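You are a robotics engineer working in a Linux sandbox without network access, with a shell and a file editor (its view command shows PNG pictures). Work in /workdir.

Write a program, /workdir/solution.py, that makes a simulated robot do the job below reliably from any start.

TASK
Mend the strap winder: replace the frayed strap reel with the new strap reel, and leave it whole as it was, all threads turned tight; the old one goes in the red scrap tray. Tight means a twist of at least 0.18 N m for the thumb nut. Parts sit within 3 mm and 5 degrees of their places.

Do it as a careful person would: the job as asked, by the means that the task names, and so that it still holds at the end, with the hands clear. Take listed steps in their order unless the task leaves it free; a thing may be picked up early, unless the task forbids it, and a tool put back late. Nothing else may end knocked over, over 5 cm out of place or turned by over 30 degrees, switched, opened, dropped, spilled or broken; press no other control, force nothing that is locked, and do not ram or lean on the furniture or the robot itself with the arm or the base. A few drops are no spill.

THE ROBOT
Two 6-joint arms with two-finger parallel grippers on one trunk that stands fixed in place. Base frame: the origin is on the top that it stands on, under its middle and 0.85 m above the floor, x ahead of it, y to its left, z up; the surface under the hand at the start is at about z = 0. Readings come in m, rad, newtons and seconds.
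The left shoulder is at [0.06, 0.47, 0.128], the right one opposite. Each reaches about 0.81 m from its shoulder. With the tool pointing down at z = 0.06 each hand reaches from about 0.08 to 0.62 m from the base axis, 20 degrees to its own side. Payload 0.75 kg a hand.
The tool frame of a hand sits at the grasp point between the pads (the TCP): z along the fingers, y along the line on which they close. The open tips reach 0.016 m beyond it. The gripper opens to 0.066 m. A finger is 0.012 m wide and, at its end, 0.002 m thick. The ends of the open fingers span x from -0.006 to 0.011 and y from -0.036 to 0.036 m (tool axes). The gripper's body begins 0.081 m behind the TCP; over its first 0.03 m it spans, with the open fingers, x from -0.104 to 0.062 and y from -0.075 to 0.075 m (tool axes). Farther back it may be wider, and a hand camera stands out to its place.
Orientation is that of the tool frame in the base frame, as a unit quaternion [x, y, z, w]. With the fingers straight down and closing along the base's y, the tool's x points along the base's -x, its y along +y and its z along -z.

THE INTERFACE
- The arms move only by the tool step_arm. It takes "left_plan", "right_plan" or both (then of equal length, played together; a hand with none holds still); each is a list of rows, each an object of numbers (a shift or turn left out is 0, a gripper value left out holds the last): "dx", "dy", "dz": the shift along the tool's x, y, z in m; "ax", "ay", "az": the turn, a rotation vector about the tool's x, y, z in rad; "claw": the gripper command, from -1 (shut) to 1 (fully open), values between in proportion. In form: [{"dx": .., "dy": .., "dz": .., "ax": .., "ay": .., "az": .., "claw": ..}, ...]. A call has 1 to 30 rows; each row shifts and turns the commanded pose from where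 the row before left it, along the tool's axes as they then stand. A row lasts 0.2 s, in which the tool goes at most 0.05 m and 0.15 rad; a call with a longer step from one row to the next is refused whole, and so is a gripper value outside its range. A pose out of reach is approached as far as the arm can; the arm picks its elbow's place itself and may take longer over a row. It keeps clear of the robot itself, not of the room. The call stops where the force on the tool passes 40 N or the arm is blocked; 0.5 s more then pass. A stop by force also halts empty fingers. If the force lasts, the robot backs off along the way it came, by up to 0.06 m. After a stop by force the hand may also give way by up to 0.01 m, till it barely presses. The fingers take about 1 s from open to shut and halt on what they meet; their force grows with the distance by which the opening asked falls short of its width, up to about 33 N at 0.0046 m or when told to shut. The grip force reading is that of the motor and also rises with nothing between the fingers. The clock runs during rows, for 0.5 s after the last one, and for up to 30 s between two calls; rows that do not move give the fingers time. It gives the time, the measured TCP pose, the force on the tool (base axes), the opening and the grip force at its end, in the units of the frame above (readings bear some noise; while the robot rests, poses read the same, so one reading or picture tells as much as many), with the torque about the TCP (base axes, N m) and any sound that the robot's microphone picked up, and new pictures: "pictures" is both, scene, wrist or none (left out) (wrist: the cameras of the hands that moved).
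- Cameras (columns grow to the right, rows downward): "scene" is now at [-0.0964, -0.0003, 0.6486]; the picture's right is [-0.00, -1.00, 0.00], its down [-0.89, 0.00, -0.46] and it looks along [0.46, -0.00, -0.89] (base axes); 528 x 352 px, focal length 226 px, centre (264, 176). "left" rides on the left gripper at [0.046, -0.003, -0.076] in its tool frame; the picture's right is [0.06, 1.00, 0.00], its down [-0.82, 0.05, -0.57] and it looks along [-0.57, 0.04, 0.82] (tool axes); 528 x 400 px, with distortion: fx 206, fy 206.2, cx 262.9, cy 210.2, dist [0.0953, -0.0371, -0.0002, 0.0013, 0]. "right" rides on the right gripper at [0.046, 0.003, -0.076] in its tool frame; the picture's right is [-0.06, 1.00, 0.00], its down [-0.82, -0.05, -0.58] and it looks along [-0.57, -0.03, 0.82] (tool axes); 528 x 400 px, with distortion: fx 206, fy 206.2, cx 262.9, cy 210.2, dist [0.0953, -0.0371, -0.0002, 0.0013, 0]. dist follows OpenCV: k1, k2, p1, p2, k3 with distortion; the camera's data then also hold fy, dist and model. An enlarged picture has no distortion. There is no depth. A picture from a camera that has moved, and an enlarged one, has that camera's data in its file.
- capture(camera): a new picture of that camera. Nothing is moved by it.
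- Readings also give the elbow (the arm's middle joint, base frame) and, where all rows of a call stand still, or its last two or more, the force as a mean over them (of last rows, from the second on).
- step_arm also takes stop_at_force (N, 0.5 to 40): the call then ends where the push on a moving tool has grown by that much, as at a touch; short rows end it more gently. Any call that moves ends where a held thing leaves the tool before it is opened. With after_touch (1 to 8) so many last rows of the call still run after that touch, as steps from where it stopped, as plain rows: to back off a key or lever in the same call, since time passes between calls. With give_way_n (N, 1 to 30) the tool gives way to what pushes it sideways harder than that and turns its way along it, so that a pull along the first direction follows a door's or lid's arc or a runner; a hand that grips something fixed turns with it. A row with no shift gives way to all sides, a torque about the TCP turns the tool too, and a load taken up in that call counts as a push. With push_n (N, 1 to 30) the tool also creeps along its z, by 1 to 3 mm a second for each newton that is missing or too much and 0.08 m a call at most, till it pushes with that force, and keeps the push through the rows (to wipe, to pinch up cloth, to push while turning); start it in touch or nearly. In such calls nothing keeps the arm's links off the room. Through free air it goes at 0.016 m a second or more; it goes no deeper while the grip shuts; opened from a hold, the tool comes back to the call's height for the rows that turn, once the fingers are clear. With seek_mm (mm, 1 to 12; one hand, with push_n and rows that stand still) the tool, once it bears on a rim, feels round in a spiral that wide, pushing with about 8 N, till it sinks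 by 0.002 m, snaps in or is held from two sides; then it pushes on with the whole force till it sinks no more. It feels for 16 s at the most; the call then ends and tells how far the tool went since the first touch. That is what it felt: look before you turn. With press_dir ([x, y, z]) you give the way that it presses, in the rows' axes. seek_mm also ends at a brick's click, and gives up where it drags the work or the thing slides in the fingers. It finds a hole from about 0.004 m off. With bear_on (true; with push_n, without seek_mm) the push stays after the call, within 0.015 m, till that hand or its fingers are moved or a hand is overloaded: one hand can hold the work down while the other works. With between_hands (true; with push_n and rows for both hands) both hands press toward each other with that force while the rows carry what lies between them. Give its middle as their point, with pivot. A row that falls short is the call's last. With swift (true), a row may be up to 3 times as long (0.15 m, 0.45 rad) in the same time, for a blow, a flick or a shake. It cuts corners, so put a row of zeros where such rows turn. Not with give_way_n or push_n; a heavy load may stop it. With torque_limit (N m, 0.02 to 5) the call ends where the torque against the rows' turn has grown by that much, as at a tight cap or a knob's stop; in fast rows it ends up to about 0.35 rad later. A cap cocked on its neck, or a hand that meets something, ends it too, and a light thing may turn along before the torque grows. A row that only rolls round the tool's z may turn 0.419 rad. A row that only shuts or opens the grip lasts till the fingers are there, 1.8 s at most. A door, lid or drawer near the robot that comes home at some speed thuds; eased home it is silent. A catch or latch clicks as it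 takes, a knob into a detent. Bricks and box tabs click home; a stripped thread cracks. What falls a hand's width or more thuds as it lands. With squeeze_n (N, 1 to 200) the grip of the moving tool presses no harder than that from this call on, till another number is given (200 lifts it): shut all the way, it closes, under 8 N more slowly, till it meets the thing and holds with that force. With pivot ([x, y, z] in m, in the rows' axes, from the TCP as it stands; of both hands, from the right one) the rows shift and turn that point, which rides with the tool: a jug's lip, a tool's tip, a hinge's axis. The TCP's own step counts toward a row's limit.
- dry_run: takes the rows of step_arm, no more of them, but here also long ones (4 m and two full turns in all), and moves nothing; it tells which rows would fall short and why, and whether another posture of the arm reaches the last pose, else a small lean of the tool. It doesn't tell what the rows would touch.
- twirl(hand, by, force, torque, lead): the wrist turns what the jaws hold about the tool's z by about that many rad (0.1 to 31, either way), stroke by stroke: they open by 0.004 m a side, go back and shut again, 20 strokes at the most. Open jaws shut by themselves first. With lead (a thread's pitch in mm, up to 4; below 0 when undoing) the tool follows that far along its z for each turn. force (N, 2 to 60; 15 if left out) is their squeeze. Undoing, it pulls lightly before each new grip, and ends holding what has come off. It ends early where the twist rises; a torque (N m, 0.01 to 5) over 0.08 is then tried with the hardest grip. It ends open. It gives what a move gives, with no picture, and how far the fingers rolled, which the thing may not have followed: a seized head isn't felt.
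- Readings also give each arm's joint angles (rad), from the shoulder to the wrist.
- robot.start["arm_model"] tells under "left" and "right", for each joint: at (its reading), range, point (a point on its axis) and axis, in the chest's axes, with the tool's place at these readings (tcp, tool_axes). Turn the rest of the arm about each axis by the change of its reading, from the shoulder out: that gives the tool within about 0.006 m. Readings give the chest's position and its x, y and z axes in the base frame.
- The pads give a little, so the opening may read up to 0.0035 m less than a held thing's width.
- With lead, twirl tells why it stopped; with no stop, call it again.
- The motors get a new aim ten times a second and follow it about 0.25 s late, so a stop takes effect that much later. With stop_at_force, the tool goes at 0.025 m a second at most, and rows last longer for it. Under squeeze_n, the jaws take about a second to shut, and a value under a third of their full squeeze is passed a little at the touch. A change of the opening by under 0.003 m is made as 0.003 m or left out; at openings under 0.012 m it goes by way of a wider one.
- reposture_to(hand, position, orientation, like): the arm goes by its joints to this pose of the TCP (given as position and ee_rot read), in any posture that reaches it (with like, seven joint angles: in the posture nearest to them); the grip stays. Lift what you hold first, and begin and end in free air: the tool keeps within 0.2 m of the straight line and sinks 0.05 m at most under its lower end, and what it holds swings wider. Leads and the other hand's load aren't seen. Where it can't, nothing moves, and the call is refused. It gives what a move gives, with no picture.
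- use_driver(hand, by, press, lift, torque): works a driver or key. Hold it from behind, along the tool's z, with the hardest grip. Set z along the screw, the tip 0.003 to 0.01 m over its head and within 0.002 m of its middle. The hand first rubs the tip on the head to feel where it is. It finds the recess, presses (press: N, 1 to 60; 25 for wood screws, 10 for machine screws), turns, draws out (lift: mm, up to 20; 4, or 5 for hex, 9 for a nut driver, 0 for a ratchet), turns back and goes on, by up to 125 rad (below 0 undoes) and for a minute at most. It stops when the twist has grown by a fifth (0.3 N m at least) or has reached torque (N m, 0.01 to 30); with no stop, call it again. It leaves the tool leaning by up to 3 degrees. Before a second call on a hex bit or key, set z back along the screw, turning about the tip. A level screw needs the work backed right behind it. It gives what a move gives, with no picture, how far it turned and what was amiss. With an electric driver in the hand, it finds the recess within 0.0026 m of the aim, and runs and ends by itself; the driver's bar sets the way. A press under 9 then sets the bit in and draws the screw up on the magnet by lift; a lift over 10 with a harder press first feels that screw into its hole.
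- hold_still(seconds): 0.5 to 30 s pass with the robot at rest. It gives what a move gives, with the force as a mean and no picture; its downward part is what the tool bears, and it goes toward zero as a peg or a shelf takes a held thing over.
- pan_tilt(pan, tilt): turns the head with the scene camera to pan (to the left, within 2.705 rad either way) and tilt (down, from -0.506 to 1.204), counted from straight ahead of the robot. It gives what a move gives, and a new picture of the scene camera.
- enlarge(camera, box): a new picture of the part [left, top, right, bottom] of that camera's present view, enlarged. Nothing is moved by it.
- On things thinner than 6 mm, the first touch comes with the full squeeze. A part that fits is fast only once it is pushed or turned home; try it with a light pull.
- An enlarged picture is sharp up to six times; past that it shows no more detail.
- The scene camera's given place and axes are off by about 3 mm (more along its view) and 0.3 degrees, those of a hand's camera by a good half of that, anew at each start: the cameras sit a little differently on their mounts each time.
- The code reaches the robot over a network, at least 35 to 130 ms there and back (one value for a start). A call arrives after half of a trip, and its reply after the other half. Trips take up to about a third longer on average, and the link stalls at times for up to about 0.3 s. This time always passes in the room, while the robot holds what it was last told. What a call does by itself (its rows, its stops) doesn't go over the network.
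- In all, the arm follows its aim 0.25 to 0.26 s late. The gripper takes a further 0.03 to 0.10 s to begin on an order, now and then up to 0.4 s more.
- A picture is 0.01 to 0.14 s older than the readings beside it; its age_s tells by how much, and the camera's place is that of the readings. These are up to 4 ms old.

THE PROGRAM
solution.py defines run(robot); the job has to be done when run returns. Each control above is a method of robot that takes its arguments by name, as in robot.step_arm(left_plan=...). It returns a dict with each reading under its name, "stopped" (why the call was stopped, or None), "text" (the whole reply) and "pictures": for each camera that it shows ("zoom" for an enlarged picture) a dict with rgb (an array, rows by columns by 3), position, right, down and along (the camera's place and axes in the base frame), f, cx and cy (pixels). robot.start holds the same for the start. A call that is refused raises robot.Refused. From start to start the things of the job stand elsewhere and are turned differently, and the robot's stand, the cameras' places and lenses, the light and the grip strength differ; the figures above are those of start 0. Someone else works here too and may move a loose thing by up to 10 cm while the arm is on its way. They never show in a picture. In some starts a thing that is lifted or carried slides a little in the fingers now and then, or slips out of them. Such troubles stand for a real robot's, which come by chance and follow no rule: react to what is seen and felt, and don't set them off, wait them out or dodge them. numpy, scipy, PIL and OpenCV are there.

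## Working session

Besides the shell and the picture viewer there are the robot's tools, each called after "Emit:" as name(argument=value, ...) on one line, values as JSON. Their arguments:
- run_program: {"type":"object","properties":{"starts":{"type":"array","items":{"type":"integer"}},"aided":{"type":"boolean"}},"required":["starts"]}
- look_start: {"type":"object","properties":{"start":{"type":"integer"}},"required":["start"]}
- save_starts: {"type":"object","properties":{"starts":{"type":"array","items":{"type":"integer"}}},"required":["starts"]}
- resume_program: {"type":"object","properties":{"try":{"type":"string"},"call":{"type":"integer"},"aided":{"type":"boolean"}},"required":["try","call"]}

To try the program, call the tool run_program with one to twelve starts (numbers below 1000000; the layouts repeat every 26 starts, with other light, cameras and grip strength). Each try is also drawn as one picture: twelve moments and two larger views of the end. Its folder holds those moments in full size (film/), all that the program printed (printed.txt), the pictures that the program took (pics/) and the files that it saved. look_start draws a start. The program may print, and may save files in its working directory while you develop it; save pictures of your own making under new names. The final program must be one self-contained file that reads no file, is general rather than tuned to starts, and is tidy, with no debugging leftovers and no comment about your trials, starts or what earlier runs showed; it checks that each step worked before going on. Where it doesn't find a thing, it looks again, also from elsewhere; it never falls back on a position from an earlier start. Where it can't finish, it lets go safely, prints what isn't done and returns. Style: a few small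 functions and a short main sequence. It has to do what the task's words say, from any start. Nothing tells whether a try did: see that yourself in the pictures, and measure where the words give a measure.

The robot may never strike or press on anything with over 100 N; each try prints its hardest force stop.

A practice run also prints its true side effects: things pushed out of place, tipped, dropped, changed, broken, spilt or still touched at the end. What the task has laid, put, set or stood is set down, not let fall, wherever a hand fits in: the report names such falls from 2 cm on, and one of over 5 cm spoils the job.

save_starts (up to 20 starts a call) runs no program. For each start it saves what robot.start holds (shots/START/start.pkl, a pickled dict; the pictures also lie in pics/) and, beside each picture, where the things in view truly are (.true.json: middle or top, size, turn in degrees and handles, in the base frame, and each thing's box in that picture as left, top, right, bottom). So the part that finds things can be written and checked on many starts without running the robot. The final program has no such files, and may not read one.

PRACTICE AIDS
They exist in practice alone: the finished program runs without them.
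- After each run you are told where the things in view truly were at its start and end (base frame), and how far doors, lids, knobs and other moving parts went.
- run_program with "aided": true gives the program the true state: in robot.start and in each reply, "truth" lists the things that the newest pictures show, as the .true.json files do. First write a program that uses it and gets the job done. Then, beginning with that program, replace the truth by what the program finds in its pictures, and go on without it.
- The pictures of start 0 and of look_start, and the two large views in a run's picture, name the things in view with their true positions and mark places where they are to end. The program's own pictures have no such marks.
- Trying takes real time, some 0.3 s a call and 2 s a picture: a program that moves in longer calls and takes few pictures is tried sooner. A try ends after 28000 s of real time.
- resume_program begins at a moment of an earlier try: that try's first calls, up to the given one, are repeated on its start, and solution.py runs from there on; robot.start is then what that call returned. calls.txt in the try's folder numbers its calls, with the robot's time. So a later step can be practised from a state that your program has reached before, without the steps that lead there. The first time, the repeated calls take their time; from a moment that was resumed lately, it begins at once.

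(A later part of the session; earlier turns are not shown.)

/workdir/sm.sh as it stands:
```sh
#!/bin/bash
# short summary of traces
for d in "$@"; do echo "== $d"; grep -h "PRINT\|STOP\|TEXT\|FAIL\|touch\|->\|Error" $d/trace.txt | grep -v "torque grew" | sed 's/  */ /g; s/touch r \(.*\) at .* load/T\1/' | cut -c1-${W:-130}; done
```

Emit:
run_program(starts=[3,7,17,9,12,24], aided=true)

```text
start 3: the program ran to its end; ended at 493 s after 313 calls; force stops 0; side effects: none; picture: runs/020_start3/film.png
truly, at the start (base frame, m): new strap reel middle [0.333, -0.198, 0.027], turned -43.0 degrees; winder cover middle [0.363, -0.03, 0.056], turned -90.0 degrees; thumb nut middle [0.363, -0.011, 0.076], turned -90.0 degrees; red scrap tray top [0.395, 0.17, 0.013], turned -90.0 degrees; stain spray trigger middle [0.503, 0.153, 0.183], turned to -0.0 degrees (shut 0.0, open 18.0); winder case middle [0.363, -0.03, 0.045], turned -90.0 degrees; winder board middle [0.333, -0.03, 0.012], turned -90.0 degrees; scrap tray middle [0.395, 0.17, 0.02], turned -90.0 degrees; stain spray middle [0.535, 0.158, 0.118], turned -170.0 degrees; rechargeable battery middle [0.498, -0.16, 0.025], turned -90.0 degrees; rechargeable battery middle [0.51, -0.13, 0.025], turned -90.0 degrees; rechargeable battery middle [0.498, -0.22, 0.025], turned -90.0 degrees; rechargeable battery middle [0.51, -0.19, 0.025], turned -90.0 degrees; sprayer pump handle middle [0.63, 0.02, 0.241], slid to 0.0 (shut 0.0, open 0.09); soap flaker crank middle [0.293, -0.43, 0.098], turned to 0.0 degrees (shut 0.0, open 360.0); sprayer trigger button middle [0.63, -0.038, 0.21], slid to -0.0 (shut 0.0, open 0.004)
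truly, at the end (base frame, m): new strap reel middle [0.362, -0.013, 0.031], turned -44.0 degrees; winder cover middle [0.362, -0.03, 0.056], turned -90.0 degrees; thumb nut middle [0.362, -0.012, 0.076], turned 35.0 degrees; frayed strap reel middle [0.397, 0.17, 0.031], turned -90.0 degrees; red scrap tray top [0.395, 0.17, 0.013], turned -90.0 degrees; soap flaker crank middle [0.293, -0.43, 0.098], turned to 0.0 degrees (shut 0.0, open 360.0); grater drum middle [0.38, -0.43, 0.135], turned to 0.0 degrees (shut 0.0, open 360.0); flake drawer middle [0.371, -0.43, 0.027], slid to 0.0 (shut 0.0, open 0.08); scrubbing brush middle [0.27, 0.57, 0.019], turned -70.0 degrees; strap winder leaflet middle [0.474, 0.478, 0.133], turned -90.0 degrees; scrap tray middle [0.395, 0.17, 0.02], turned -90.0 degrees; stain spray trigger middle [0.503, 0.153, 0.183], turned to -0.0 degrees (shut 0.0, open 18.0); rechargeable battery middle [0.498, -0.22, 0.025], turned -90.0 degrees; rechargeable battery middle [0.51, -0.19, 0.025], turned -90.0 degrees; rechargeable battery middle [0.498, -0.16, 0.025], turned -90.0 degrees; winder case middle [0.362, -0.031, 0.045], turned -90.0 degrees
truly, parts that move: stain spray trigger turns from 0 (shut) to 18 (open) degrees: -0 at the start, -0 to -0 on the way, -0 at the end; sprayer pump handle slides from 0 (shut) to 90 (open) mm: 0 at the start, 0 to 0 on the way, 0 at the end; soap flaker crank turns from 0 (shut) to 360 (open) degrees: 0 at the start, 0 to 0 on the way, 0 at the end; sprayer trigger button slides from 0 (shut) to 4 (open) mm: -0 at the start, -0 to -0 on the way, -0 at the end; flake drawer slides from 0 (shut) to 80 (open) mm: 0 at the start, 0 to 0 on the way, 0 at the end; first charger contact slides from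 0 (shut) to 4 (open) mm: -0 at the start, -0 to -0 on the way, -0 at the end; charger lid turns from 0 (shut) to 100 (open) degrees: -0 at the start, -0 to -0 on the way, -0 at the end; grater drum turns from 0 (shut) to 360 (open) degrees: 0 at the start, 0 to 0 on the way, 0 at the end
Trying again: the frayed reel slipped out of the fingers.
Stopped: the thumb nut is not between the fingers.
Not done: fit and tighten nut

start 7: the program ran to its end; ended at 448 s after 267 calls; force stops 0; side effects: none; picture: runs/020_start7/film.png
truly, at the start (base frame, m): new strap reel middle [0.4, -0.281, 0.027], turned -158.0 degrees; winder cover middle [0.363, -0.13, 0.056], turned -90.0 degrees; thumb nut middle [0.363, -0.111, 0.076], turned -90.0 degrees; red scrap tray top [0.395, 0.07, 0.013], turned -90.0 degrees; stain spray trigger middle [0.503, 0.053, 0.183], turned to -0.0 degrees (shut 0.0, open 18.0); scrap tray middle [0.395, 0.07, 0.02], turned -90.0 degrees; winder case middle [0.363, -0.13, 0.045], turned -90.0 degrees; winder board middle [0.333, -0.13, 0.012], turned -90.0 degrees; rechargeable battery middle [0.498, -0.26, 0.025], turned -90.0 degrees; stain spray middle [0.535, 0.058, 0.118], turned -170.0 degrees; rechargeable battery middle [0.498, -0.32, 0.025], turned -90.0 degrees; rechargeable battery middle [0.51, -0.23, 0.025], turned -90.0 degrees; rechargeable battery middle [0.51, -0.29, 0.025], turned -90.0 degrees; grater drum middle [0.38, -0.53, 0.135], turned to 0.0 degrees (shut 0.0, open 360.0); sprayer trigger button middle [0.63, -0.138, 0.21], slid to -0.0 (shut 0.0, open 0.004); soap flaker crank middle [0.293, -0.53, 0.098], turned to 0.0 degrees (shut 0.0, open 360.0)
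truly, at the end (base frame, m): new strap reel middle [0.363, -0.112, 0.031], turned -157.0 degrees; winder cover middle [0.363, -0.131, 0.056], turned -90.0 degrees; thumb nut middle [0.363, -0.112, 0.076], turned 21.0 degrees; frayed strap reel middle [0.396, 0.075, 0.031], turned -89.0 degrees; red scrap tray top [0.395, 0.07, 0.013], turned -90.0 degrees; soap flaker crank middle [0.293, -0.53, 0.098], turned to 0.0 degrees (shut 0.0, open 360.0); scrubbing brush middle [0.27, 0.47, 0.019], turned -70.0 degrees; strap winder leaflet middle [0.474, 0.378, 0.133], turned -90.0 degrees; flake drawer middle [0.371, -0.53, 0.027], slid to 0.0 (shut 0.0, open 0.08); water pitcher middle [0.286, 0.64, 0.085], turned -125.0 degrees; winder case middle [0.363, -0.131, 0.045], turned -90.0 degrees; winder board middle [0.333, -0.13, 0.012], turned -90.0 degrees; rechargeable battery middle [0.498, -0.32, 0.025], turned -90.0 degrees; rechargeable battery middle [0.498, -0.26, 0.025], turned -90.0 degrees; rechargeable battery middle [0.51, -0.29, 0.025], turned -90.0 degrees; rechargeable battery middle [0.51, -0.23, 0.025], turned -90.0 degrees
truly, parts that move: stain spray trigger turns from 0 (shut) to 18 (open) degrees: -0 at the start, -0 to -0 on the way, -0 at the end; grater drum turns from 0 (shut) to 360 (open) degrees: 0 at the start, 0 to 0 on the way, 0 at the end; sprayer trigger button slides from 0 (shut) to 4 (open) mm: -0 at the start, -0 to -0 on the way, -0 at the end; soap flaker crank turns from 0 (shut) to 360 (open) degrees: 0 at the start, 0 to 0 on the way, 0 at the end; sprayer pump handle slides from 0 (shut) to 90 (open) mm: 0 at the start, 0 to 0 on the way, 0 at the end; flake drawer slides from 0 (shut) to 80 (open) mm: 0 at the start,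 0 to 0 on the way, 0 at the end; charger lid turns from 0 (shut) to 100 (open) degrees: -0 at the start, -0 to -0 on the way, -0 at the end; fourth charger contact slides from 0 (shut) to 4 (open) mm: -0 at the start, -0 to -0 on the way, -0 at the end
The winder is mended.

start 17: the program ran to its end; ended at 457 s after 274 calls; force stops 0; side effects: none; picture: runs/020_start17/film.png
truly, at the start (base frame, m): new strap reel middle [0.286, -0.232, 0.027], turned -169.0 degrees; winder cover middle [0.313, -0.08, 0.056], turned -90.0 degrees; thumb nut middle [0.313, -0.061, 0.076], turned -90.0 degrees; red scrap tray top [0.345, 0.12, 0.013], turned -90.0 degrees; stain spray trigger middle [0.453, 0.103, 0.183], turned to -0.0 degrees (shut 0.0, open 18.0); stain spray middle [0.485, 0.108, 0.118], turned -170.0 degrees; scrap tray middle [0.345, 0.12, 0.02], turned -90.0 degrees; rechargeable battery middle [0.448, -0.21, 0.025], turned -90.0 degrees; rechargeable battery middle [0.448, -0.27, 0.025], turned -90.0 degrees; rechargeable battery middle [0.46, -0.24, 0.025], turned -90.0 degrees; rechargeable battery middle [0.46, -0.18, 0.025], turned -90.0 degrees; winder case middle [0.313, -0.08, 0.045], turned -90.0 degrees; sprayer pump handle middle [0.58, -0.03, 0.241], slid to 0.0 (shut 0.0, open 0.09); sprayer trigger button middle [0.58, -0.088, 0.21], slid to -0.0 (shut 0.0, open 0.004); winder board middle [0.283, -0.08, 0.012], turned -90.0 degrees; pressure sprayer middle [0.58, -0.037, 0.105], turned 90.0 degrees
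truly, at the end (base frame, m): new strap reel middle [0.313, -0.061, 0.031], turned -169.0 degrees; winder cover middle [0.313, -0.081, 0.056], turned -91.0 degrees; thumb nut middle [0.313, -0.061, 0.076], turned 13.0 degrees; frayed strap reel middle [0.347, 0.11, 0.031], turned -90.0 degrees; red scrap tray top [0.345, 0.12, 0.013], turned -90.0 degrees; soap flaker crank middle [0.243, -0.48, 0.098], turned to 0.0 degrees (shut 0.0, open 360.0); scrubbing brush middle [0.22, 0.52, 0.019], turned -70.0 degrees; flake drawer middle [0.321, -0.48, 0.027], slid to 0.0 (shut 0.0, open 0.08); strap winder leaflet middle [0.424, 0.428, 0.133], turned -90.0 degrees; rechargeable battery middle [0.448, -0.27, 0.025], turned -90.0 degrees; scrap tray middle [0.345, 0.12, 0.02], turned -90.0 degrees; rechargeable battery middle [0.46, -0.24, 0.025], turned -90.0 degrees; rechargeable battery middle [0.448, -0.21, 0.025], turned -90.0 degrees; stain spray trigger middle [0.453, 0.103, 0.183], turned to -0.0 degrees (shut 0.0, open 18.0); winder case middle [0.313, -0.08, 0.045], turned -91.0 degrees; winder board middle [0.283, -0.08, 0.012], turned -90.0 degrees
truly, parts that move: stain spray trigger turns from 0 (shut) to 18 (open) degrees: -0 at the start, -0 to -0 on the way, -0 at the end; sprayer pump handle slides from 0 (shut) to 90 (open) mm: 0 at the start, 0 to 0 on the way, 0 at the end; sprayer trigger button slides from 0 (shut) to 4 (open) mm: -0 at the start, -0 to -0 on the way, -0 at the end; charger lid turns from 0 (shut) to 100 (open) degrees: -0 at the start, -0 to -0 on the way, -0 at the end; soap flaker crank turns from 0 (shut) to 360 (open) degrees: 0 at the start, 0 to 0 on the way, 0 at the end; flake drawer slides from 0 (shut) to 80 (open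) mm: 0 at the start, 0 to 0 on the way, 0 at the end; fourth charger contact slides from 0 (shut) to 4 (open) mm: -0 at the start, -0 to -0 on the way, -0 at the end
Trying again: the frayed reel slipped out of the fingers.
The winder is mended.

start 9: the program ran to its end; ended at 461 s after 281 calls; force stops 0; side effects: none; picture: runs/020_start9/film.png
truly, at the start (base frame, m): new strap reel middle [0.288, -0.188, 0.027], turned 0.0 degrees; winder cover middle [0.363, -0.03, 0.056], turned -90.0 degrees; thumb nut middle [0.363, -0.011, 0.076], turned -90.0 degrees; red scrap tray top [0.395, 0.17, 0.013], turned -90.0 degrees; stain spray trigger middle [0.503, 0.153, 0.183], turned to -0.0 degrees (shut 0.0, open 18.0); winder case middle [0.363, -0.03, 0.045], turned -90.0 degrees; scrap tray middle [0.395, 0.17, 0.02], turned -90.0 degrees; winder board middle [0.333, -0.03, 0.012], turned -90.0 degrees; stain spray middle [0.535, 0.158, 0.118], turned -170.0 degrees; rechargeable battery middle [0.498, -0.16, 0.025], turned -90.0 degrees; rechargeable battery middle [0.51, -0.13, 0.025], turned -90.0 degrees; rechargeable battery middle [0.51, -0.19, 0.025], turned -90.0 degrees; rechargeable battery middle [0.498, -0.22, 0.025], turned -90.0 degrees; sprayer trigger button middle [0.63, -0.038, 0.21], slid to -0.0 (shut 0.0, open 0.004); sprayer pump handle middle [0.63, 0.02, 0.241], slid to 0.0 (shut 0.0, open 0.09); soap flaker crank middle [0.293, -0.43, 0.098], turned to 0.0 degrees (shut 0.0, open 360.0)
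truly, at the end (base frame, m): new strap reel middle [0.363, -0.011, 0.031], turned -1.0 degrees; winder cover middle [0.363, -0.031, 0.056], turned -90.0 degrees; thumb nut middle [0.363, -0.011, 0.076], turned 22.0 degrees; frayed strap reel middle [0.396, 0.169, 0.031], turned -89.0 degrees; red scrap tray top [0.395, 0.17, 0.013], turned -90.0 degrees; soap flaker crank middle [0.293, -0.43, 0.098], turned to 0.0 degrees (shut 0.0, open 360.0); grater drum middle [0.38, -0.43, 0.135], turned to 0.0 degrees (shut 0.0, open 360.0); flake drawer middle [0.371, -0.43, 0.027], slid to 0.0 (shut 0.0, open 0.08); scrubbing brush middle [0.27, 0.57, 0.019], turned -70.0 degrees; strap winder leaflet middle [0.474, 0.478, 0.133], turned -90.0 degrees; scrap tray middle [0.395, 0.17, 0.02], turned -90.0 degrees; stain spray trigger middle [0.503, 0.153, 0.183], turned to -0.0 degrees (shut 0.0, open 18.0); rechargeable battery middle [0.498, -0.22, 0.025], turned -90.0 degrees; rechargeable battery middle [0.51, -0.19, 0.025], turned -90.0 degrees; rechargeable battery middle [0.498, -0.16, 0.025], turned -90.0 degrees; winder case middle [0.363, -0.03, 0.045], turned -90.0 degrees
truly, parts that move: stain spray trigger turns from 0 (shut) to 18 (open) degrees: -0 at the start, -0 to -0 on the way, -0 at the end; sprayer trigger button slides from 0 (shut) to 4 (open) mm: -0 at the start, -0 to -0 on the way, -0 at the end; sprayer pump handle slides from 0 (shut) to 90 (open) mm: 0 at the start, 0 to 0 on the way, 0 at the end; soap flaker crank turns from 0 (shut) to 360 (open) degrees: 0 at the start, 0 to 0 on the way, 0 at the end; flake drawer slides from 0 (shut) to 80 (open) mm: 0 at the start, 0 to 0 on the way, 0 at the end; charger lid turns from 0 (shut) to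 100 (open) degrees: -0 at the start, -0 to -0 on the way, -0 at the end; first charger contact slides from 0 (shut) to 4 (open) mm: -0 at the start, -0 to -0 on the way, -0 at the end; fourth charger contact slides from 0 (shut) to 4 (open) mm: -0 at the start, -0 to -0 on the way, -0 at the end
Trying again: the cover slipped out of the fingers.
The winder is mended.

start 12: the program ran to its end; ended at 430 s after 266 calls; force stops 0; side effects: none; picture: runs/020_start12/film.png
truly, at the start (base frame, m): new strap reel middle [0.302, -0.178, 0.027], turned 89.0 degrees; winder cover middle [0.363, -0.03, 0.056], turned -90.0 degrees; thumb nut middle [0.363, -0.011, 0.076], turned -90.0 degrees; red scrap tray top [0.395, 0.17, 0.013], turned -90.0 degrees; stain spray trigger middle [0.503, 0.153, 0.183], turned to -0.0 degrees (shut 0.0, open 18.0); winder case middle [0.363, -0.03, 0.045], turned -90.0 degrees; winder board middle [0.333, -0.03, 0.012], turned -90.0 degrees; rechargeable battery middle [0.498, -0.16, 0.025], turned -90.0 degrees; rechargeable battery middle [0.51, -0.13, 0.025], turned -90.0 degrees; rechargeable battery middle [0.498, -0.22, 0.025], turned -90.0 degrees; rechargeable battery middle [0.51, -0.19, 0.025], turned -90.0 degrees; scrap tray middle [0.395, 0.17, 0.02], turned -90.0 degrees; stain spray middle [0.535, 0.158, 0.118], turned -170.0 degrees; grater drum middle [0.38, -0.43, 0.135], turned to 0.0 degrees (shut 0.0, open 360.0); sprayer trigger button middle [0.63, -0.038, 0.21], slid to -0.0 (shut 0.0, open 0.004); soap flaker crank middle [0.293, -0.43, 0.098], turned to 0.0 degrees (shut 0.0, open 360.0)
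truly, at the end (base frame, m): new strap reel middle [0.362, -0.013, 0.031], turned 88.0 degrees; winder cover middle [0.363, -0.031, 0.056], turned -90.0 degrees; thumb nut middle [0.362, -0.012, 0.076], turned -34.0 degrees; frayed strap reel middle [0.396, 0.169, 0.031], turned -90.0 degrees; red scrap tray top [0.395, 0.17, 0.013], turned -90.0 degrees; soap flaker crank middle [0.293, -0.43, 0.098], turned to 0.0 degrees (shut 0.0, open 360.0); flake drawer middle [0.371, -0.43, 0.027], slid to 0.0 (shut 0.0, open 0.08); scrubbing brush middle [0.27, 0.57, 0.019], turned -70.0 degrees; strap winder leaflet middle [0.474, 0.478, 0.133], turned -90.0 degrees; scrap tray middle [0.395, 0.17, 0.02], turned -90.0 degrees; stain spray trigger middle [0.503, 0.153, 0.183], turned to -0.0 degrees (shut 0.0, open 18.0); rechargeable battery middle [0.498, -0.22, 0.025], turned -90.0 degrees; rechargeable battery middle [0.51, -0.19, 0.025], turned -90.0 degrees; rechargeable battery middle [0.498, -0.16, 0.025], turned -90.0 degrees; winder case middle [0.362, -0.031, 0.045], turned -90.0 degrees; winder board middle [0.333, -0.03, 0.012], turned -90.0 degrees
truly, parts that move: stain spray trigger turns from 0 (shut) to 18 (open) degrees: -0 at the start, -0 to -0 on the way, -0 at the end; grater drum turns from 0 (shut) to 360 (open) degrees: 0 at the start, 0 to 0 on the way, 0 at the end; sprayer trigger button slides from 0 (shut) to 4 (open) mm: -0 at the start, -0 to -0 on the way, -0 at the end; soap flaker crank turns from 0 (shut) to 360 (open) degrees: 0 at the start, 0 to 0 on the way, 0 at the end; sprayer pump handle slides from 0 (shut) to 90 (open) mm: 0 at the start, 0 to 0 on the way, 0 at the end; flake drawer slides from 0 (shut) to 80 (open) mm: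 0 at the start, 0 to 0 on the way, 0 at the end; charger lid turns from 0 (shut) to 100 (open) degrees: -0 at the start, -0 to -0 on the way, -0 at the end; first charger contact slides from 0 (shut) to 4 (open) mm: -0 at the start, -0 to -0 on the way, -0 at the end
The winder is mended.

start 24: the program ran to its end; ended at 454 s after 275 calls; force stops 0; side effects: none; picture: runs/020_start24/film.png
truly, at the start (base frame, m): new strap reel middle [0.254, -0.282, 0.027], turned 152.0 degrees; winder cover middle [0.313, -0.08, 0.056], turned -90.0 degrees; thumb nut middle [0.313, -0.061, 0.076], turned -90.0 degrees; red scrap tray top [0.345, 0.12, 0.013], turned -90.0 degrees; stain spray trigger middle [0.453, 0.103, 0.183], turned to -0.0 degrees (shut 0.0, open 18.0); stain spray middle [0.485, 0.108, 0.118], turned -170.0 degrees; scrap tray middle [0.345, 0.12, 0.02], turned -90.0 degrees; winder case middle [0.313, -0.08, 0.045], turned -90.0 degrees; sprayer pump handle middle [0.58, -0.03, 0.241], slid to 0.0 (shut 0.0, open 0.09); winder board middle [0.283, -0.08, 0.012], turned -90.0 degrees; sprayer trigger button middle [0.58, -0.088, 0.21], slid to -0.0 (shut 0.0, open 0.004); pressure sprayer middle [0.58, -0.037, 0.105], turned 90.0 degrees; rechargeable battery middle [0.46, -0.18, 0.025], turned -90.0 degrees; descaling tablet middle [0.588, 0.18, 0.013], turned -90.0 degrees; soap flaker crank middle [0.243, -0.48, 0.098], turned to 0.0 degrees (shut 0.0, open 360.0); rechargeable battery middle [0.448, -0.21, 0.025], turned -90.0 degrees
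truly, at the end (base frame, m): new strap reel middle [0.312, -0.061, 0.031], turned 150.0 degrees; winder cover middle [0.312, -0.081, 0.056], turned -90.0 degrees; thumb nut middle [0.312, -0.062, 0.076], turned 55.0 degrees; frayed strap reel middle [0.344, 0.126, 0.031], turned -91.0 degrees; red scrap tray top [0.345, 0.12, 0.013], turned -90.0 degrees; soap flaker crank middle [0.243, -0.48, 0.098], turned to 0.0 degrees (shut 0.0, open 360.0); scrubbing brush middle [0.22, 0.52, 0.019], turned -70.0 degrees; strap winder leaflet middle [0.424, 0.428, 0.133], turned -90.0 degrees; flake drawer middle [0.321, -0.48, 0.027], slid to 0.0 (shut 0.0, open 0.08); rechargeable battery middle [0.448, -0.27, 0.025], turned -90.0 degrees; rechargeable battery middle [0.46, -0.24, 0.025], turned -90.0 degrees; rechargeable battery middle [0.448, -0.21, 0.025], turned -90.0 degrees; winder case middle [0.312, -0.081, 0.045], turned -90.0 degrees; scrap tray middle [0.345, 0.12, 0.02], turned -90.0 degrees; winder board middle [0.283, -0.08, 0.012], turned -90.0 degrees; stain spray trigger middle [0.453, 0.103, 0.183], turned to -0.0 degrees (shut 0.0, open 18.0)
truly, parts that move: stain spray trigger turns from 0 (shut) to 18 (open) degrees: -0 at the start, -0 to -0 on the way, -0 at the end; sprayer pump handle slides from 0 (shut) to 90 (open) mm: 0 at the start, 0 to 0 on the way, 0 at the end; sprayer trigger button slides from 0 (shut) to 4 (open) mm: -0 at the start, -0 to -0 on the way, -0 at the end; soap flaker crank turns from 0 (shut) to 360 (open) degrees: 0 at the start, 0 to 0 on the way, 0 at the end; flake drawer slides from 0 (shut) to 80 (open) mm: 0 at the start, 0 to 0 on the way, 0 at the end; charger lid turns from 0 (shut) to 100 (open) degrees: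 -0 at the start, -0 to -0 on the way, -0 at the end; fourth charger contact slides from 0 (shut) to 4 (open) mm: -0 at the start, -0 to -0 on the way, -0 at the end; first charger contact slides from 0 (shut) to 4 (open) mm: -0 at the start, -0 to -0 on the way, -0 at the end
The winder is mended.
```

```bash
cd /workdir && ./sm.sh runs/020_start3 runs/020_start17 runs/020_start9; tail -60 runs/020_start3/trace.txt | cut -c1-190
```

```text
== runs/020_start3
 69 123.5 T(0.0,) [ 252.9 -114.2 8.6] F [-0.2 1.2 6.7]
 69 123.5 -> -0.4
 87 153.4 T(0.0,) [ 138. -120.3 -0.3] F [-0.1 1.5 4.9]
 87 153.4 -> -0.3
 100 173.0 STOP stopped in row 6 (right hand): the held thing left the tool; the commanded pose is now the measured one
 100 173.0 PRINT Trying again: the frayed reel slipped out of the fingers.
 103 175.6 see sight OLD_REEL q0.35 s0.80 at [214.7 -12. 49.2] d [-12.9 -8.9 -5.3] rot [-5.4 -0.6 0. ] true [224. 0. 9.] y-90.0 t0
 121 200.2 T(0.0,) [227.4 -3.8 9.1] F [-1.4 -2.1 1.8]
 121 200.2 -> 0.1
 146 238.3 T(0.0,) [401.3 168.9 13.8] F [-1. -0.9 2.7]
 146 238.3 -> 1.2
 173 274.3 T(0.0,) [368.3 -13.8 55.3] F [ 4.4 6.7 -0.8]
 178 283.9 T(0.0,) [366.9 -13.1 13. ] F [0.9 0.2 3.1]
 178 283.9 -> 0.0
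 197 312.6 T(0.0,) [368.3 -13.2 52.9] F [1.3 4.8 0.8]
 199 316.7 T(0.0,) [368.1 -13.1 45. ] F [-1.7 -1.7 7.6]
 199 316.7 -> -0.0
 219 343.4 T(0.0,) [367.4 -14.2 78.8] F [4.5 4.5 3.3]
 220 346.3 T(0.002,) [367.7 -14.6 73.9] F [1.5 1.6 9.4]
 291 458.5 -> 62.5
 309 484.7 PRINT Stopped: the thumb nut is not between the fingers.
 313 492.5 PRINT Not done: fit and tighten nut
== runs/020_start17
 64 120.1 T(0.0,) [ 206.7 -109.9 8.4] F [ 0. -1.4 7.2]
 64 120.1 -> -0.6
 85 152.8 T(0.0,) [ 84.8 -113.6 -0.4] F [-0.2 1.4 2.9]
 85 152.8 -> -0.4
 102 180.8 T(0.0,) [187.1 6. 9.3] F [-0.8 -0.3 3.6]
 102 180.8 -> 0.3
 118 205.3 STOP stopped in row 6 (left hand): the held thing left the tool; the commanded pose is now the measured one
 118 205.3 PRINT Trying again: the frayed reel slipped out of the fingers.
 122 208.7 see sight OLD_REEL q0.40 s0.77 at [207.2 10. 64. ] d [17.4 0.5 -2.2] rot [ 0.4 0.4 -0. ] true [184. 10. 9.] y-90.0 t0 F
 123 208.7 see find OLD_REEL q0.46 s1.00 at [300.9 -57.5 9. ] d [111.1 -66.9 0. ] rot [-0. -0. 0.] true [184. 10. 9.] y-90.0 t0 FA
 143 241.6 T(0.0,) [351.5 120.6 13.9] F [-3.4 4.5 4.1]
 143 241.6 -> 0.8
 167 274.9 T(0.0,) [316.5 -58.9 69.4] F [0.4 0.5 0.3]
 173 285.7 T(0.0,) [316.3 -59.8 13.6] F [-1.2 -1. 3.9]
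 173 285.7 -> 0.6
 192 315.5 T(0.0,) [315.7 -60.2 58.9] F [0.2 0.2 0.3]
 194 320.1 T(0.0,) [316.1 -59.8 44.6] F [-0.6 -0.7 5.3]
 194 320.1 -> -0.4
 216 348.3 T(0.0,) [315.5 -58.9 79. ] F [-0.7 -1.3 0.3]
 217 351.4 T(0.002,) [316.5 -59.3 73.6] F [ 0.8 0. 10.4]
 268 447.5 -> 317.5
 274 457.3 PRINT The winder is mended.
== runs/020_start9
 65 120.8 T(0.0,) [144.2 -11.8 -0.9] F [0.3 0. 5.3]
 65 120.8 -> -0.9
 83 151.2 T(0.0,) [ 411.8 -190.3 8.5] F [0.3 1.1 2.7]
 83 151.2 -> -0.5
 102 180.5 T(0.0,) [227.8 -5.7 9.5] F [-0.3 0.3 7.7]
 102 180.5 -> 0.5
 127 219.1 T(0.0,) [401.2 170.9 14.2] F [-0.5 0.3 2.2]
 127 219.1 -> 1.4
 154 256.3 T(0.0,) [369. -9.7 57.3] F [ 4. 5.3 -1.6]
 159 265.5 T(0.0,) [369.5 -9.4 12.9] F [ 0.2 -0.2 2.5]
 159 265.5 -> -0.1
 171 281.9 STOP stopped in row 10 (right hand): the held thing left the tool; the commanded pose is now the measured one
 171 281.9 PRINT Trying again: the cover slipped out of the fingers.
 173 282.8 see sight COVER q0.61 s0.41 at [ 414.8 -173. 100.1] d [ 2.5 17.9 -9. ] rot [ 0.1 -1.2 0.5] true [ 407. -195. 9.] y-89.0
 193 309.2 T(0.0,) [369.8 -7.2 74.1] F [2.8 4.1 4.9]
 195 314.0 T(0.0,) [369.8 -7.5 74. ] F [-3.3 -3.7 4.6]
 195 314.0 -> 29.0
 197 318.8 T(0.002,) [368.3 -11.7 50.7] F [-0.4 -0.4 -1.6]
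 197 318.8 -> 5.7
 199 323.0 T(0.003,) [368.9 -10.8 44.9] F [-0.2 -1.6 4.4]
 199 323.0 -> -0.1
 221 353.1 T(0.0,) [369.5 -10.4 77.8] F [3.4 4. 4.5]
 222 356.1 T(0.002,) [370.1 -10.5 72.6] F [-0.2 0.1 5.9]
 275 451.4 -> 310.0
 281 461.2 PRINT The winder is mended.
 257  431.0       roll -1.913 went -1.903 Mz -0.08 at [359.8 -10.8  92.6] F [-2.1 -5.9 -1.1] gap 0.051
 258  432.2       mv r [368.5 -11.8  88. ] err [-3.7  7.9  4. ] [ 1.4 -0.3  1.6] F [-3.4 -5.9 -0.2] gap 0.0507
 259  433.4       mv r [368.5 -11.8  88. ] err [-0.6 -0.6 -1.2] [-0.2 -0.1  0. ] F [0.5 0.7 0.1] gap 0.0507
 260  434.1       roll 0.03 went 0.03 Mz 0.04 at [368.  -12.7  86.3] F [0.8 1.4 1.3] gap 0.0507
 261  434.9       roll 0.03 went 0.028 Mz 0.02 at [368.1 -12.8  85.3] F [0.8 1.8 1.5] gap 0.0507
 262  435.6       roll 0.03 went 0.03 Mz 0.04 at [368.1 -12.9  85.1] F [0.5 1.1 1.4] gap 0.0507
 263  436.4       roll 0.03 went 0.028 Mz -0.02 at [368.1 -13.   85. ] F [0.2 1.2 0.6] gap 0.0507
 264  437.1       roll 0.03 went 0.029 Mz 0.05 at [368.1 -13.1  84.8] F [1.2 1.2 0.3] gap 0.0507
 265  438.1       shut 0.0325 29.6 Mz 0.08 at [368.8 -13.5  85. ]
 266  438.9       roll 0.03 went 0.028 Mz 0.05 at [368.8 -13.6  85. ] F [-1.9 -3.4  1.5] gap 0.0325
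 267  439.6       roll 0.03 went 0.031 Mz 0.07 at [368.9 -13.6  85. ] F [-1.6 -2.3  1. ] gap 0.0325
 268  440.4       roll 0.03 went 0.028 Mz 0.06 at [368.9 -13.6  85. ] F [-2.6 -4.   0.4] gap 0.0325
 269  441.1       roll 0.03 went 0.032 Mz 0.06 at [368.9 -13.7  85. ] F [-1.7 -3.6 -0.3] gap 0.0325
 270  441.9       roll 0.03 went 0.029 Mz 0.04 at [368.9 -13.7  85. ] F [-1.5 -2.8  1.1] gap 0.0325
 271  442.6       roll 0.03 went 0.032 Mz 0.07 at [369.  -13.7  84.9] F [ 0.1 -0.9  2.4] gap 0.0325
 272  443.4       roll 0.03 went 0.028 Mz 0.04 at [369.  -13.7  85. ] F [-1.4 -1.7  1.2] gap 0.0325
 273  444.2       roll 0.03 went 0.033 Mz 0.05 at [369.  -13.8  85. ] F [-2.7 -3.2 -0.1] gap 0.0325
 274  444.9       roll 0.03 went 0.03 Mz 0.06 at [369.  -13.8  84.9] F [-1.8 -3.6  1. ] gap 0.0325
 275  445.7       roll 0.03 went 0.028 Mz 0.1 at [369.1 -13.8  84.9] F [-1.8 -2.9  0.2] gap 0.0325
 276  446.4       roll 0.03 went 0.031 Mz 0.05 at [369.1 -13.9  84.9] F [-1.9 -3.9  1. ] gap 0.0325
 277  447.2       roll 0.03 went 0.028 Mz 0.04 at [369.1 -13.9  84.9] F [-1.  -4.3  1.2] gap 0.0325
 278  448.0       roll 0.03 went 0.03 Mz 0.07 at [369.1 -14.   84.9] F [-2.4 -4.4  0.6] gap 0.0325
 279  448.8       roll 0.03 went 0.029 Mz 0.09 at [369.1 -14.   84.9] F [-0.5 -1.6  3.1] gap 0.0325
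 280  449.5       roll 0.03 went 0.033 Mz 0.08 at [369.2 -14.   84.9] F [-1.7 -1.9  1. ] gap 0.0325
 281  450.3       roll 0.03 went 0.032 Mz 0.09 at [369.1 -14.1  84.9] F [-0.5 -1.3  1.1] gap 0.0325
 282  451.0       roll 0.03 went 0.031 Mz 0.06 at [369.1 -14.1  84.9] F [-1.6 -2.4  1.6] gap 0.0325
 283  451.8       roll 0.03 went 0.023 Mz 0.05 at [369.1 -14.1  84.9] F [-1.4 -1.9  3. ] gap 0.0325
 284  452.5       roll 0.03 went 0.033 Mz 0.07 at [369.1 -14.2  84.9] F [-0.3 -1.6  0.9] gap 0.0325
 285  453.3       roll 0.03 went 0.033 Mz 0.09 at [369.1 -14.2  84.9] F [-3.9 -6.5  0.2] gap 0.0325
 286  454.1       roll 0.03 went 0.032 Mz 0.07 at [369.2 -14.2  84.9] F [-3.7 -4.7  1. ] gap 0.0325
 287  454.8       roll 0.03 went 0.031 Mz 0.09 at [369.2 -14.3  84.9] F [-1.1 -2.3  2.7] gap 0.0325
 288  455.6       roll 0.03 went 0.023 Mz 0.06 at [369.2 -14.3  84.9] F [-3.5 -6.3  0.2] gap 0.0325
 289  456.4       roll 0.03 went 0.036 Mz 0.08 at [369.2 -14.3  84.8] F [-1.2 -2.3  2.8] gap 0.0325
 290  457.1       roll 0.03 went 0.03 Mz 0.03 at [369.2 -14.4  84.8] F [-3.3 -5.9  0.7] gap 0.0325
 291  458.5       -> 62.5
 292  461.2     roll -3.756 went -3.746 Mz -0.04 at [369.8 -14.2  82.6] F [ 0.3 -0.1  0.1] gap 0.0504
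 293  462.4     mv r [365.2 -15.5  88. ] err [-0.7  1.7 -3.2] [-0.   0.2  0.5] F [ 4.6  6.2 -0.7] gap 0.0504
 294  463.4     mv r [365.1 -15.2  84.8] err [-0.9 -0.3 -0.2] [-0.2 -0.2  0. ] F [5.  6.4 0.4] gap 0.0504
 295  465.5     shut 0.0325 9.2 Mz 0.07 at [364.2 -17.2  84. ]
 296  467.6     STOP stopped in row 6 (right hand): the torque grew by the amount asked; the commanded pose is now the measured one
 296  467.6     roll 5.7 went 1.616 Mz 0.03 at [352.5  -1.2  90. ] F [ 1.2  3.4 -0.1] gap 0.0242
 297  468.7     tighten 
 298  470.1       roll 1.23 went 1.218 Mz 0.08 at [361.8  -6.8  91.7] F [3.7 0.5 0.3] gap 0.0512
 299  471.2       mv r [368.4 -11.8  88. ] err [-4.3  9.   3.8] [ 1.1 -0.7  0.4] F [-4.1 -7.5 -0.6] gap 0.051
 300  472.4       mv r [368.4 -11.8  88. ] err [-3.4  1.1 -3.5] [-0.2  0.6  0.5] F [1.4 4.  0.6] gap 0.0507
 301  473.4       mv r [368.4 -11.8  88. ] err [-0.7 -0.1 -3.5] [ 0.4  1.4 -0.1] F [-1.4 -1.1  0.4] gap 0.0507
 302  474.4       mv r [368.4 -11.8  88. ] err [-0.9  0.4 -3.5] [ 0.6  1.5 -0. ] F [-1.7 -1.3  0.4] gap 0.0507
 303  475.3       mv r [368.4 -11.8  88. ] err [-0.1  0.1 -3.7] [0.7 1.6 0.1] F [-2.7 -2.2  0.3] gap 0.0507
 304  476.1       roll 0.03 went 0.023 Mz 0.02 at [368.3 -11.7  84.3] F [-2.8 -5.1  0.2] gap 0.0507
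 305  476.8       roll 0.03 went 0.024 Mz 0.02 at [368.2 -12.   84.3] F [-3.3 -4.8 -0.7] gap 0.0507
 306  477.6       roll 0.03 went 0.033 Mz 0.03 at [368.7 -12.2  83.9] F [-0.8 -1.9 -0.4] gap 0.0507
 307  478.4       roll 0.03 went 0.03 Mz 0.06 at [368.9 -12.   83.8] F [-1.9 -3.5 -0.3] gap 0.0507
 308  479.1       roll 0.03 went 0.031 Mz 0.02 at [369.3 -11.6  83.8] F [1.1 1.3 1.2] gap 0.0507
 309  484.7       shut 0.0367 30.5 Mz -0.02 at [372.1 -13.4  83.9]
 309  484.7 PRINT Stopped: the thumb nut is not between the fingers.
 309  484.7 withdraw  right
 311  487.8   mv r [367.2  -9.9 137. ] err [ 1.8 -0.2  1.4] [ 0.6  0.1 -0.5] F [-4.7 -6.  -1.1] gap 0.0497
 312  491.8   mv r [ 200. -350.  250.] err [-3.2 -0.5  0.2] [ 0.9 -0.5 -0. ] F [1.7 1.9 2.3] gap 0.0497
 312  491.8 withdraw  left
 313  492.5 PRINT Not done: fit and tighten nut
```

```bash
cd /workdir && awk '$1>=200 && $1<=258' runs/020_start3/trace.txt | cut -c1-200; grep -n "roll 5.7\|roll -5.7" runs/020_start3/trace.txt | head -8 | cut -c1-170
```

```text
 200  318.5     is_seated  right cover
 201  319.7       mv r [370.6 -13.1  97.5] err [-0.9 -0.8 -6.9] [-0.2  0.1 -0.3] F [-3.4 -6.7 -0.7] gap 0.0629
 202  319.7       see sight COVER q0.96 s0.71 at [367.5 -13.4  44.8] d [-0.6 -0.3 -0.2] rot [0.1 0.1 0. ] true [363. -10.  45.] y-89.0 t0 
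 202  319.7 fit_and_tighten_nut 
 202  319.7   pick  right thumb nut
 203  321.5     mv r [369.7 -13.9 137. ] err [ 0.2  0.  -0.9] [-0.1 -0.  -0.2] F [-4.8 -6.  -2.3] gap 0.0629
 204  323.7     mv r [ 252.9 -114.2  137. ] err [ 0.9 -1.9  2.6] [ 0.2 -0.1  0.2] F [2.9 4.3 0.2] gap 0.0629
 205  323.7     see sight NUT q0.86 s1.00 at [ 252.9 -114.6   12.3] d [ 0.1 -0.5  3.7] rot [ -0.6 -10.2 -13.7] true [ 248. -111.    9.] y47.0 t0 
 207  327.0     mv r [ 255.4 -114.6   57.3] err [-0.9  0.5  1.5] [ 0.3 -0.3  0.2] F [-0.1  0.6  1.4] gap 0.0541
 208  327.0     see sight NUT q0.92 s1.00 at [ 251.5 -114.5    9.2] d [-1.4  0.2 -3.1] rot [ 0.5  0.2 -0.9] true [ 248. -111.    9.] y47.0 t0 
 209  329.0     mv r [ 254.  -114.5   30.2] err [ 1.   1.3 -0.5] [-0.2  0.1 -0.2] F [-0.1 -0.2  2.2] gap 0.0541
 210  330.1     shut 0.032 29.8 Mz 0.05 at [ 255.4 -113.    29.5]
 210  330.1   slip_over_stud  right
 210  330.1     carry right [367.1 -13.9  80.5] 
 211  332.7       mv r [ 255.4 -113.   137. ] err [-0.7 -0.6 -1.4] [0. 0. 0.] F [-0.6  0.4 -2.8] gap 0.032
 212  334.9       mv r [371.  -12.5 137. ] err [-0.7  1.6 -0.7] [-0.2  0.1 -0. ] F [-4.8 -6.8 -2.9] gap 0.032
 213  334.9       see inspect NUT q0.97 s0.78 at [367.6 -11.  115. ] d [ 1.2  1.4 -1. ] rot [-1.2  0.2 13.8] true [362.  -8. 116.] y45.0 t0 
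 214  336.0     mv r [369.8 -14.4 131.8] err [-1.   0.8 -4. ] [-0.4  0.2  0. ] F [5.  8.6 1.6] gap 0.032
 215  337.8     mv r [369.8 -14.4 115.8] err [ 0.3 -0.8 -0.5] [0.  0.1 0.1] F [4.9 8.  0.5] gap 0.032
 216  339.2     mv r [369.8 -14.4 107.8] err [0.8 0.3 2. ] [ 0.5 -0.1 -0.2] F [ 4.   4.8 -0.3] gap 0.032
 217  339.2     see inspect NUT q1.00 s0.77 at [368.1 -13.6  88.4] d [ 0.1 -0.2 -0.2] rot [ 0.   0.3 13.8] true [363. -10.  89.] y45.0 t2 
 217  339.2     see align CLOSED_CASE q1.00 s0.60 at [367.7 -13.2   8.8] d [ 0.6  0.7 -0.2] rot [-0.1 -0.1  0. ] true [363. -11.   9.] y-89.0 t0 
 218  340.4     mv r [369.8 -14.6 110. ] err [-0.1  0.   0.2] [ 0.1 -0.   0. ] F [2.9 5.  0.7] gap 0.032
 219  343.4     touch r (0.0,) at [369.9 -15.  100.2] load [367.4 -14.2  78.8] F [4.5 4.5 3.3]
 220  346.3     touch r (0.002,) at [370.  -15.4  95.3] load [367.7 -14.6  73.9] F [1.5 1.6 9.4]
 220  346.3   let_go right
 221  348.3   run_down 
 222  350.9     roll -3.827 went -3.81 Mz -0.01 at [368.4 -14.3  90.7] F [-1.  -1.6  0. ] gap 0.0523
 223  351.8     mv r [365.1 -15.5  95. ] err [-1.   1.3 -8.4] [-0.1  0.3  0.7] F [-3.5 -5.9 -1.3] gap 0.0523
 224  353.0     mv r [365.1 -15.5  95. ] err [-0.2  0.4  0.3] [-0.6  0.1  0.2] F [-4.1 -5.9 -0.3] gap 0.0523
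 225  355.2     shut 0.0333 8.0 Mz -0.01 at [365.8 -15.3  95.4]
 226  359.1     roll 5.7 went 5.697 Mz 0.08 at [366.2 -15.7  94.4] F [ 0.4 -1.2  1.5] gap 0.033
 228  363.4     roll -5.73 went -5.707 Mz -0.03 at [366.6 -14.4  95.1] F [-3.2 -5.6 -1.3] gap 0.0499
 229  364.4     mv r [365.4 -15.3  95.1] err [-1.5 -2.   0.1] [-0.7  0.7  0.5] F [-3.1 -5.5 -0.9] gap 0.0499
 230  365.4     mv r [365.  -15.8  95.2] err [ 0.4  1.1 -0.1] [ 0.6 -0.4  0.3] F [-1.5 -2.8 -0.1] gap 0.0499
 231  367.5     shut 0.0325 8.6 Mz 0.0 at [366.5 -15.2  93.5]
 232  371.2     roll 5.7 went 5.688 Mz 0.06 at [366.5 -15.5  92.8] F [1.3 2.  1.8] gap 0.0325
 234  375.6     roll -5.704 went -5.685 Mz -0.01 at [366.4 -15.3  93.1] F [-0.1 -0.7 -1.4] gap 0.0504
 235  377.7     shut 0.0325 8.0 Mz 0.0 at [366.5 -15.3  92.9]
 236  381.1     roll 5.7 went 5.69 Mz 0.04 at [366.3 -15.2  92. ] F [ 0.4 -0.7  0.1] gap 0.0325
 238  385.4     roll -5.702 went -5.688 Mz -0.01 at [365.9 -15.3  93.1] F [-2.9 -3.5 -0.9] gap 0.0504
 239  387.4     shut 0.0328 8.3 Mz -0.03 at [366.8 -14.9  93.1]
 240  392.0     roll 5.7 went 5.693 Mz 0.06 at [366.8 -14.6  92.5] F [3.9 5.1 3.7] gap 0.0325
 242  397.2     roll -5.698 went -5.679 Mz -0.07 at [366.8 -14.2  95.9] F [-0.1 -0.8  0.7] gap 0.0507
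 243  398.1     mv r [365.2 -15.5  90.5] err [ 0.6  1.4 -6.3] [0.1 0.2 0.5] F [5.2 7.3 0.5] gap 0.0507
 244  399.3     mv r [365.2 -15.5  90.5] err [-0.  -1.4 -2.1] [-0.4  0.1  0.5] F [ 3.8  4.8 -0.9] gap 0.0507
 245  401.5     shut 0.0333 8.1 Mz 0.02 at [364.9 -16.8  89.7]
 246  404.8     roll 5.7 went 5.695 Mz 0.08 at [364.3 -18.3  90.8] F [ 0.6  0.6 -5. ] gap 0.033
 248  409.6     roll -5.714 went -5.7 Mz -0.02 at [364.5 -17.   92. ] F [3.2 5.1 0. ] gap 0.0502
 249  410.6     mv r [365.2 -15.5  89.3] err [-1.2  0.1 -0.7] [0.5 0.  0.3] F [3.6 6.2 0.3] gap 0.0502
 250  412.6     shut 0.0333 8.1 Mz -0.07 at [364.9 -17.   87.1]
 251  417.1     roll 5.7 went 5.686 Mz 0.05 at [365.5 -17.7  87.9] F [ 1.3  0.6 -0.2] gap 0.0333
 253  421.7     roll -5.698 went -5.682 Mz -0.08 at [364.5 -16.1  88.8] F [2.4 2.5 0.2] gap 0.0502
 254  423.6     shut 0.0333 8.0 Mz -0.03 at [365.  -16.6  89.1]
 255  428.3     STOP stopped in row 13 (right hand): the torque grew by the amount asked; the commanded pose is now the measured one
 255  428.3     roll 5.7 went 4.761 Mz 0.01 at [355.6  -3.9  92.4] F [ 0.   1.4 -2.1] gap 0.0229
 256  429.5     tighten 
 257  431.0       roll -1.913 went -1.903 Mz -0.08 at [359.8 -10.8  92.6] F [-2.1 -5.9 -1.1] gap 0.051
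 258  432.2       mv r [368.5 -11.8  88. ] err [-3.7  7.9  4. ] [ 1.4 -0.3  1.6] F [-3.4 -5.9 -0.2] gap 0.0507
23:  18   28.3     roll -5.7 went -5.688 Mz -0.08 at [363.7 -17.   86.8] F [ 1.7  2.8 -2.1] gap 0.032
24:  20   33.3     roll 5.7 went 5.679 Mz 0.0 at [364.7 -19.6  86.6] F [-0.8  1.   0. ] gap 0.0499
27:  23   38.9     roll -5.7 went -5.693 Mz -0.06 at [365.5 -15.4  91.2] F [-1.5  0.   6.1] gap 0.032
28:  25   44.0     roll 5.702 went 5.688 Mz 0.04 at [367.5 -15.9  88.8] F [-1.8 -3.8 -0.9] gap 0.0502
30:  27   48.5     roll -5.7 went -5.685 Mz -0.06 at [365.8 -15.7  90.1] F [-2.7 -3.4  4.1] gap 0.0325
31:  29   54.0     roll 5.7 went 5.686 Mz 0.07 at [367.6 -14.8  90.5] F [ 0.2 -0.9  0.9] gap 0.0504
34:  32   59.5     roll -5.7 went -5.688 Mz -0.09 at [366.5 -15.   90.7] F [0.5 0.9 5.4] gap 0.0328
35:  34   64.3     roll 5.7 went 5.681 Mz 0.06 at [366.9 -16.9  89.1] F [-1.2 -2.7 -0.7] gap 0.0507
```

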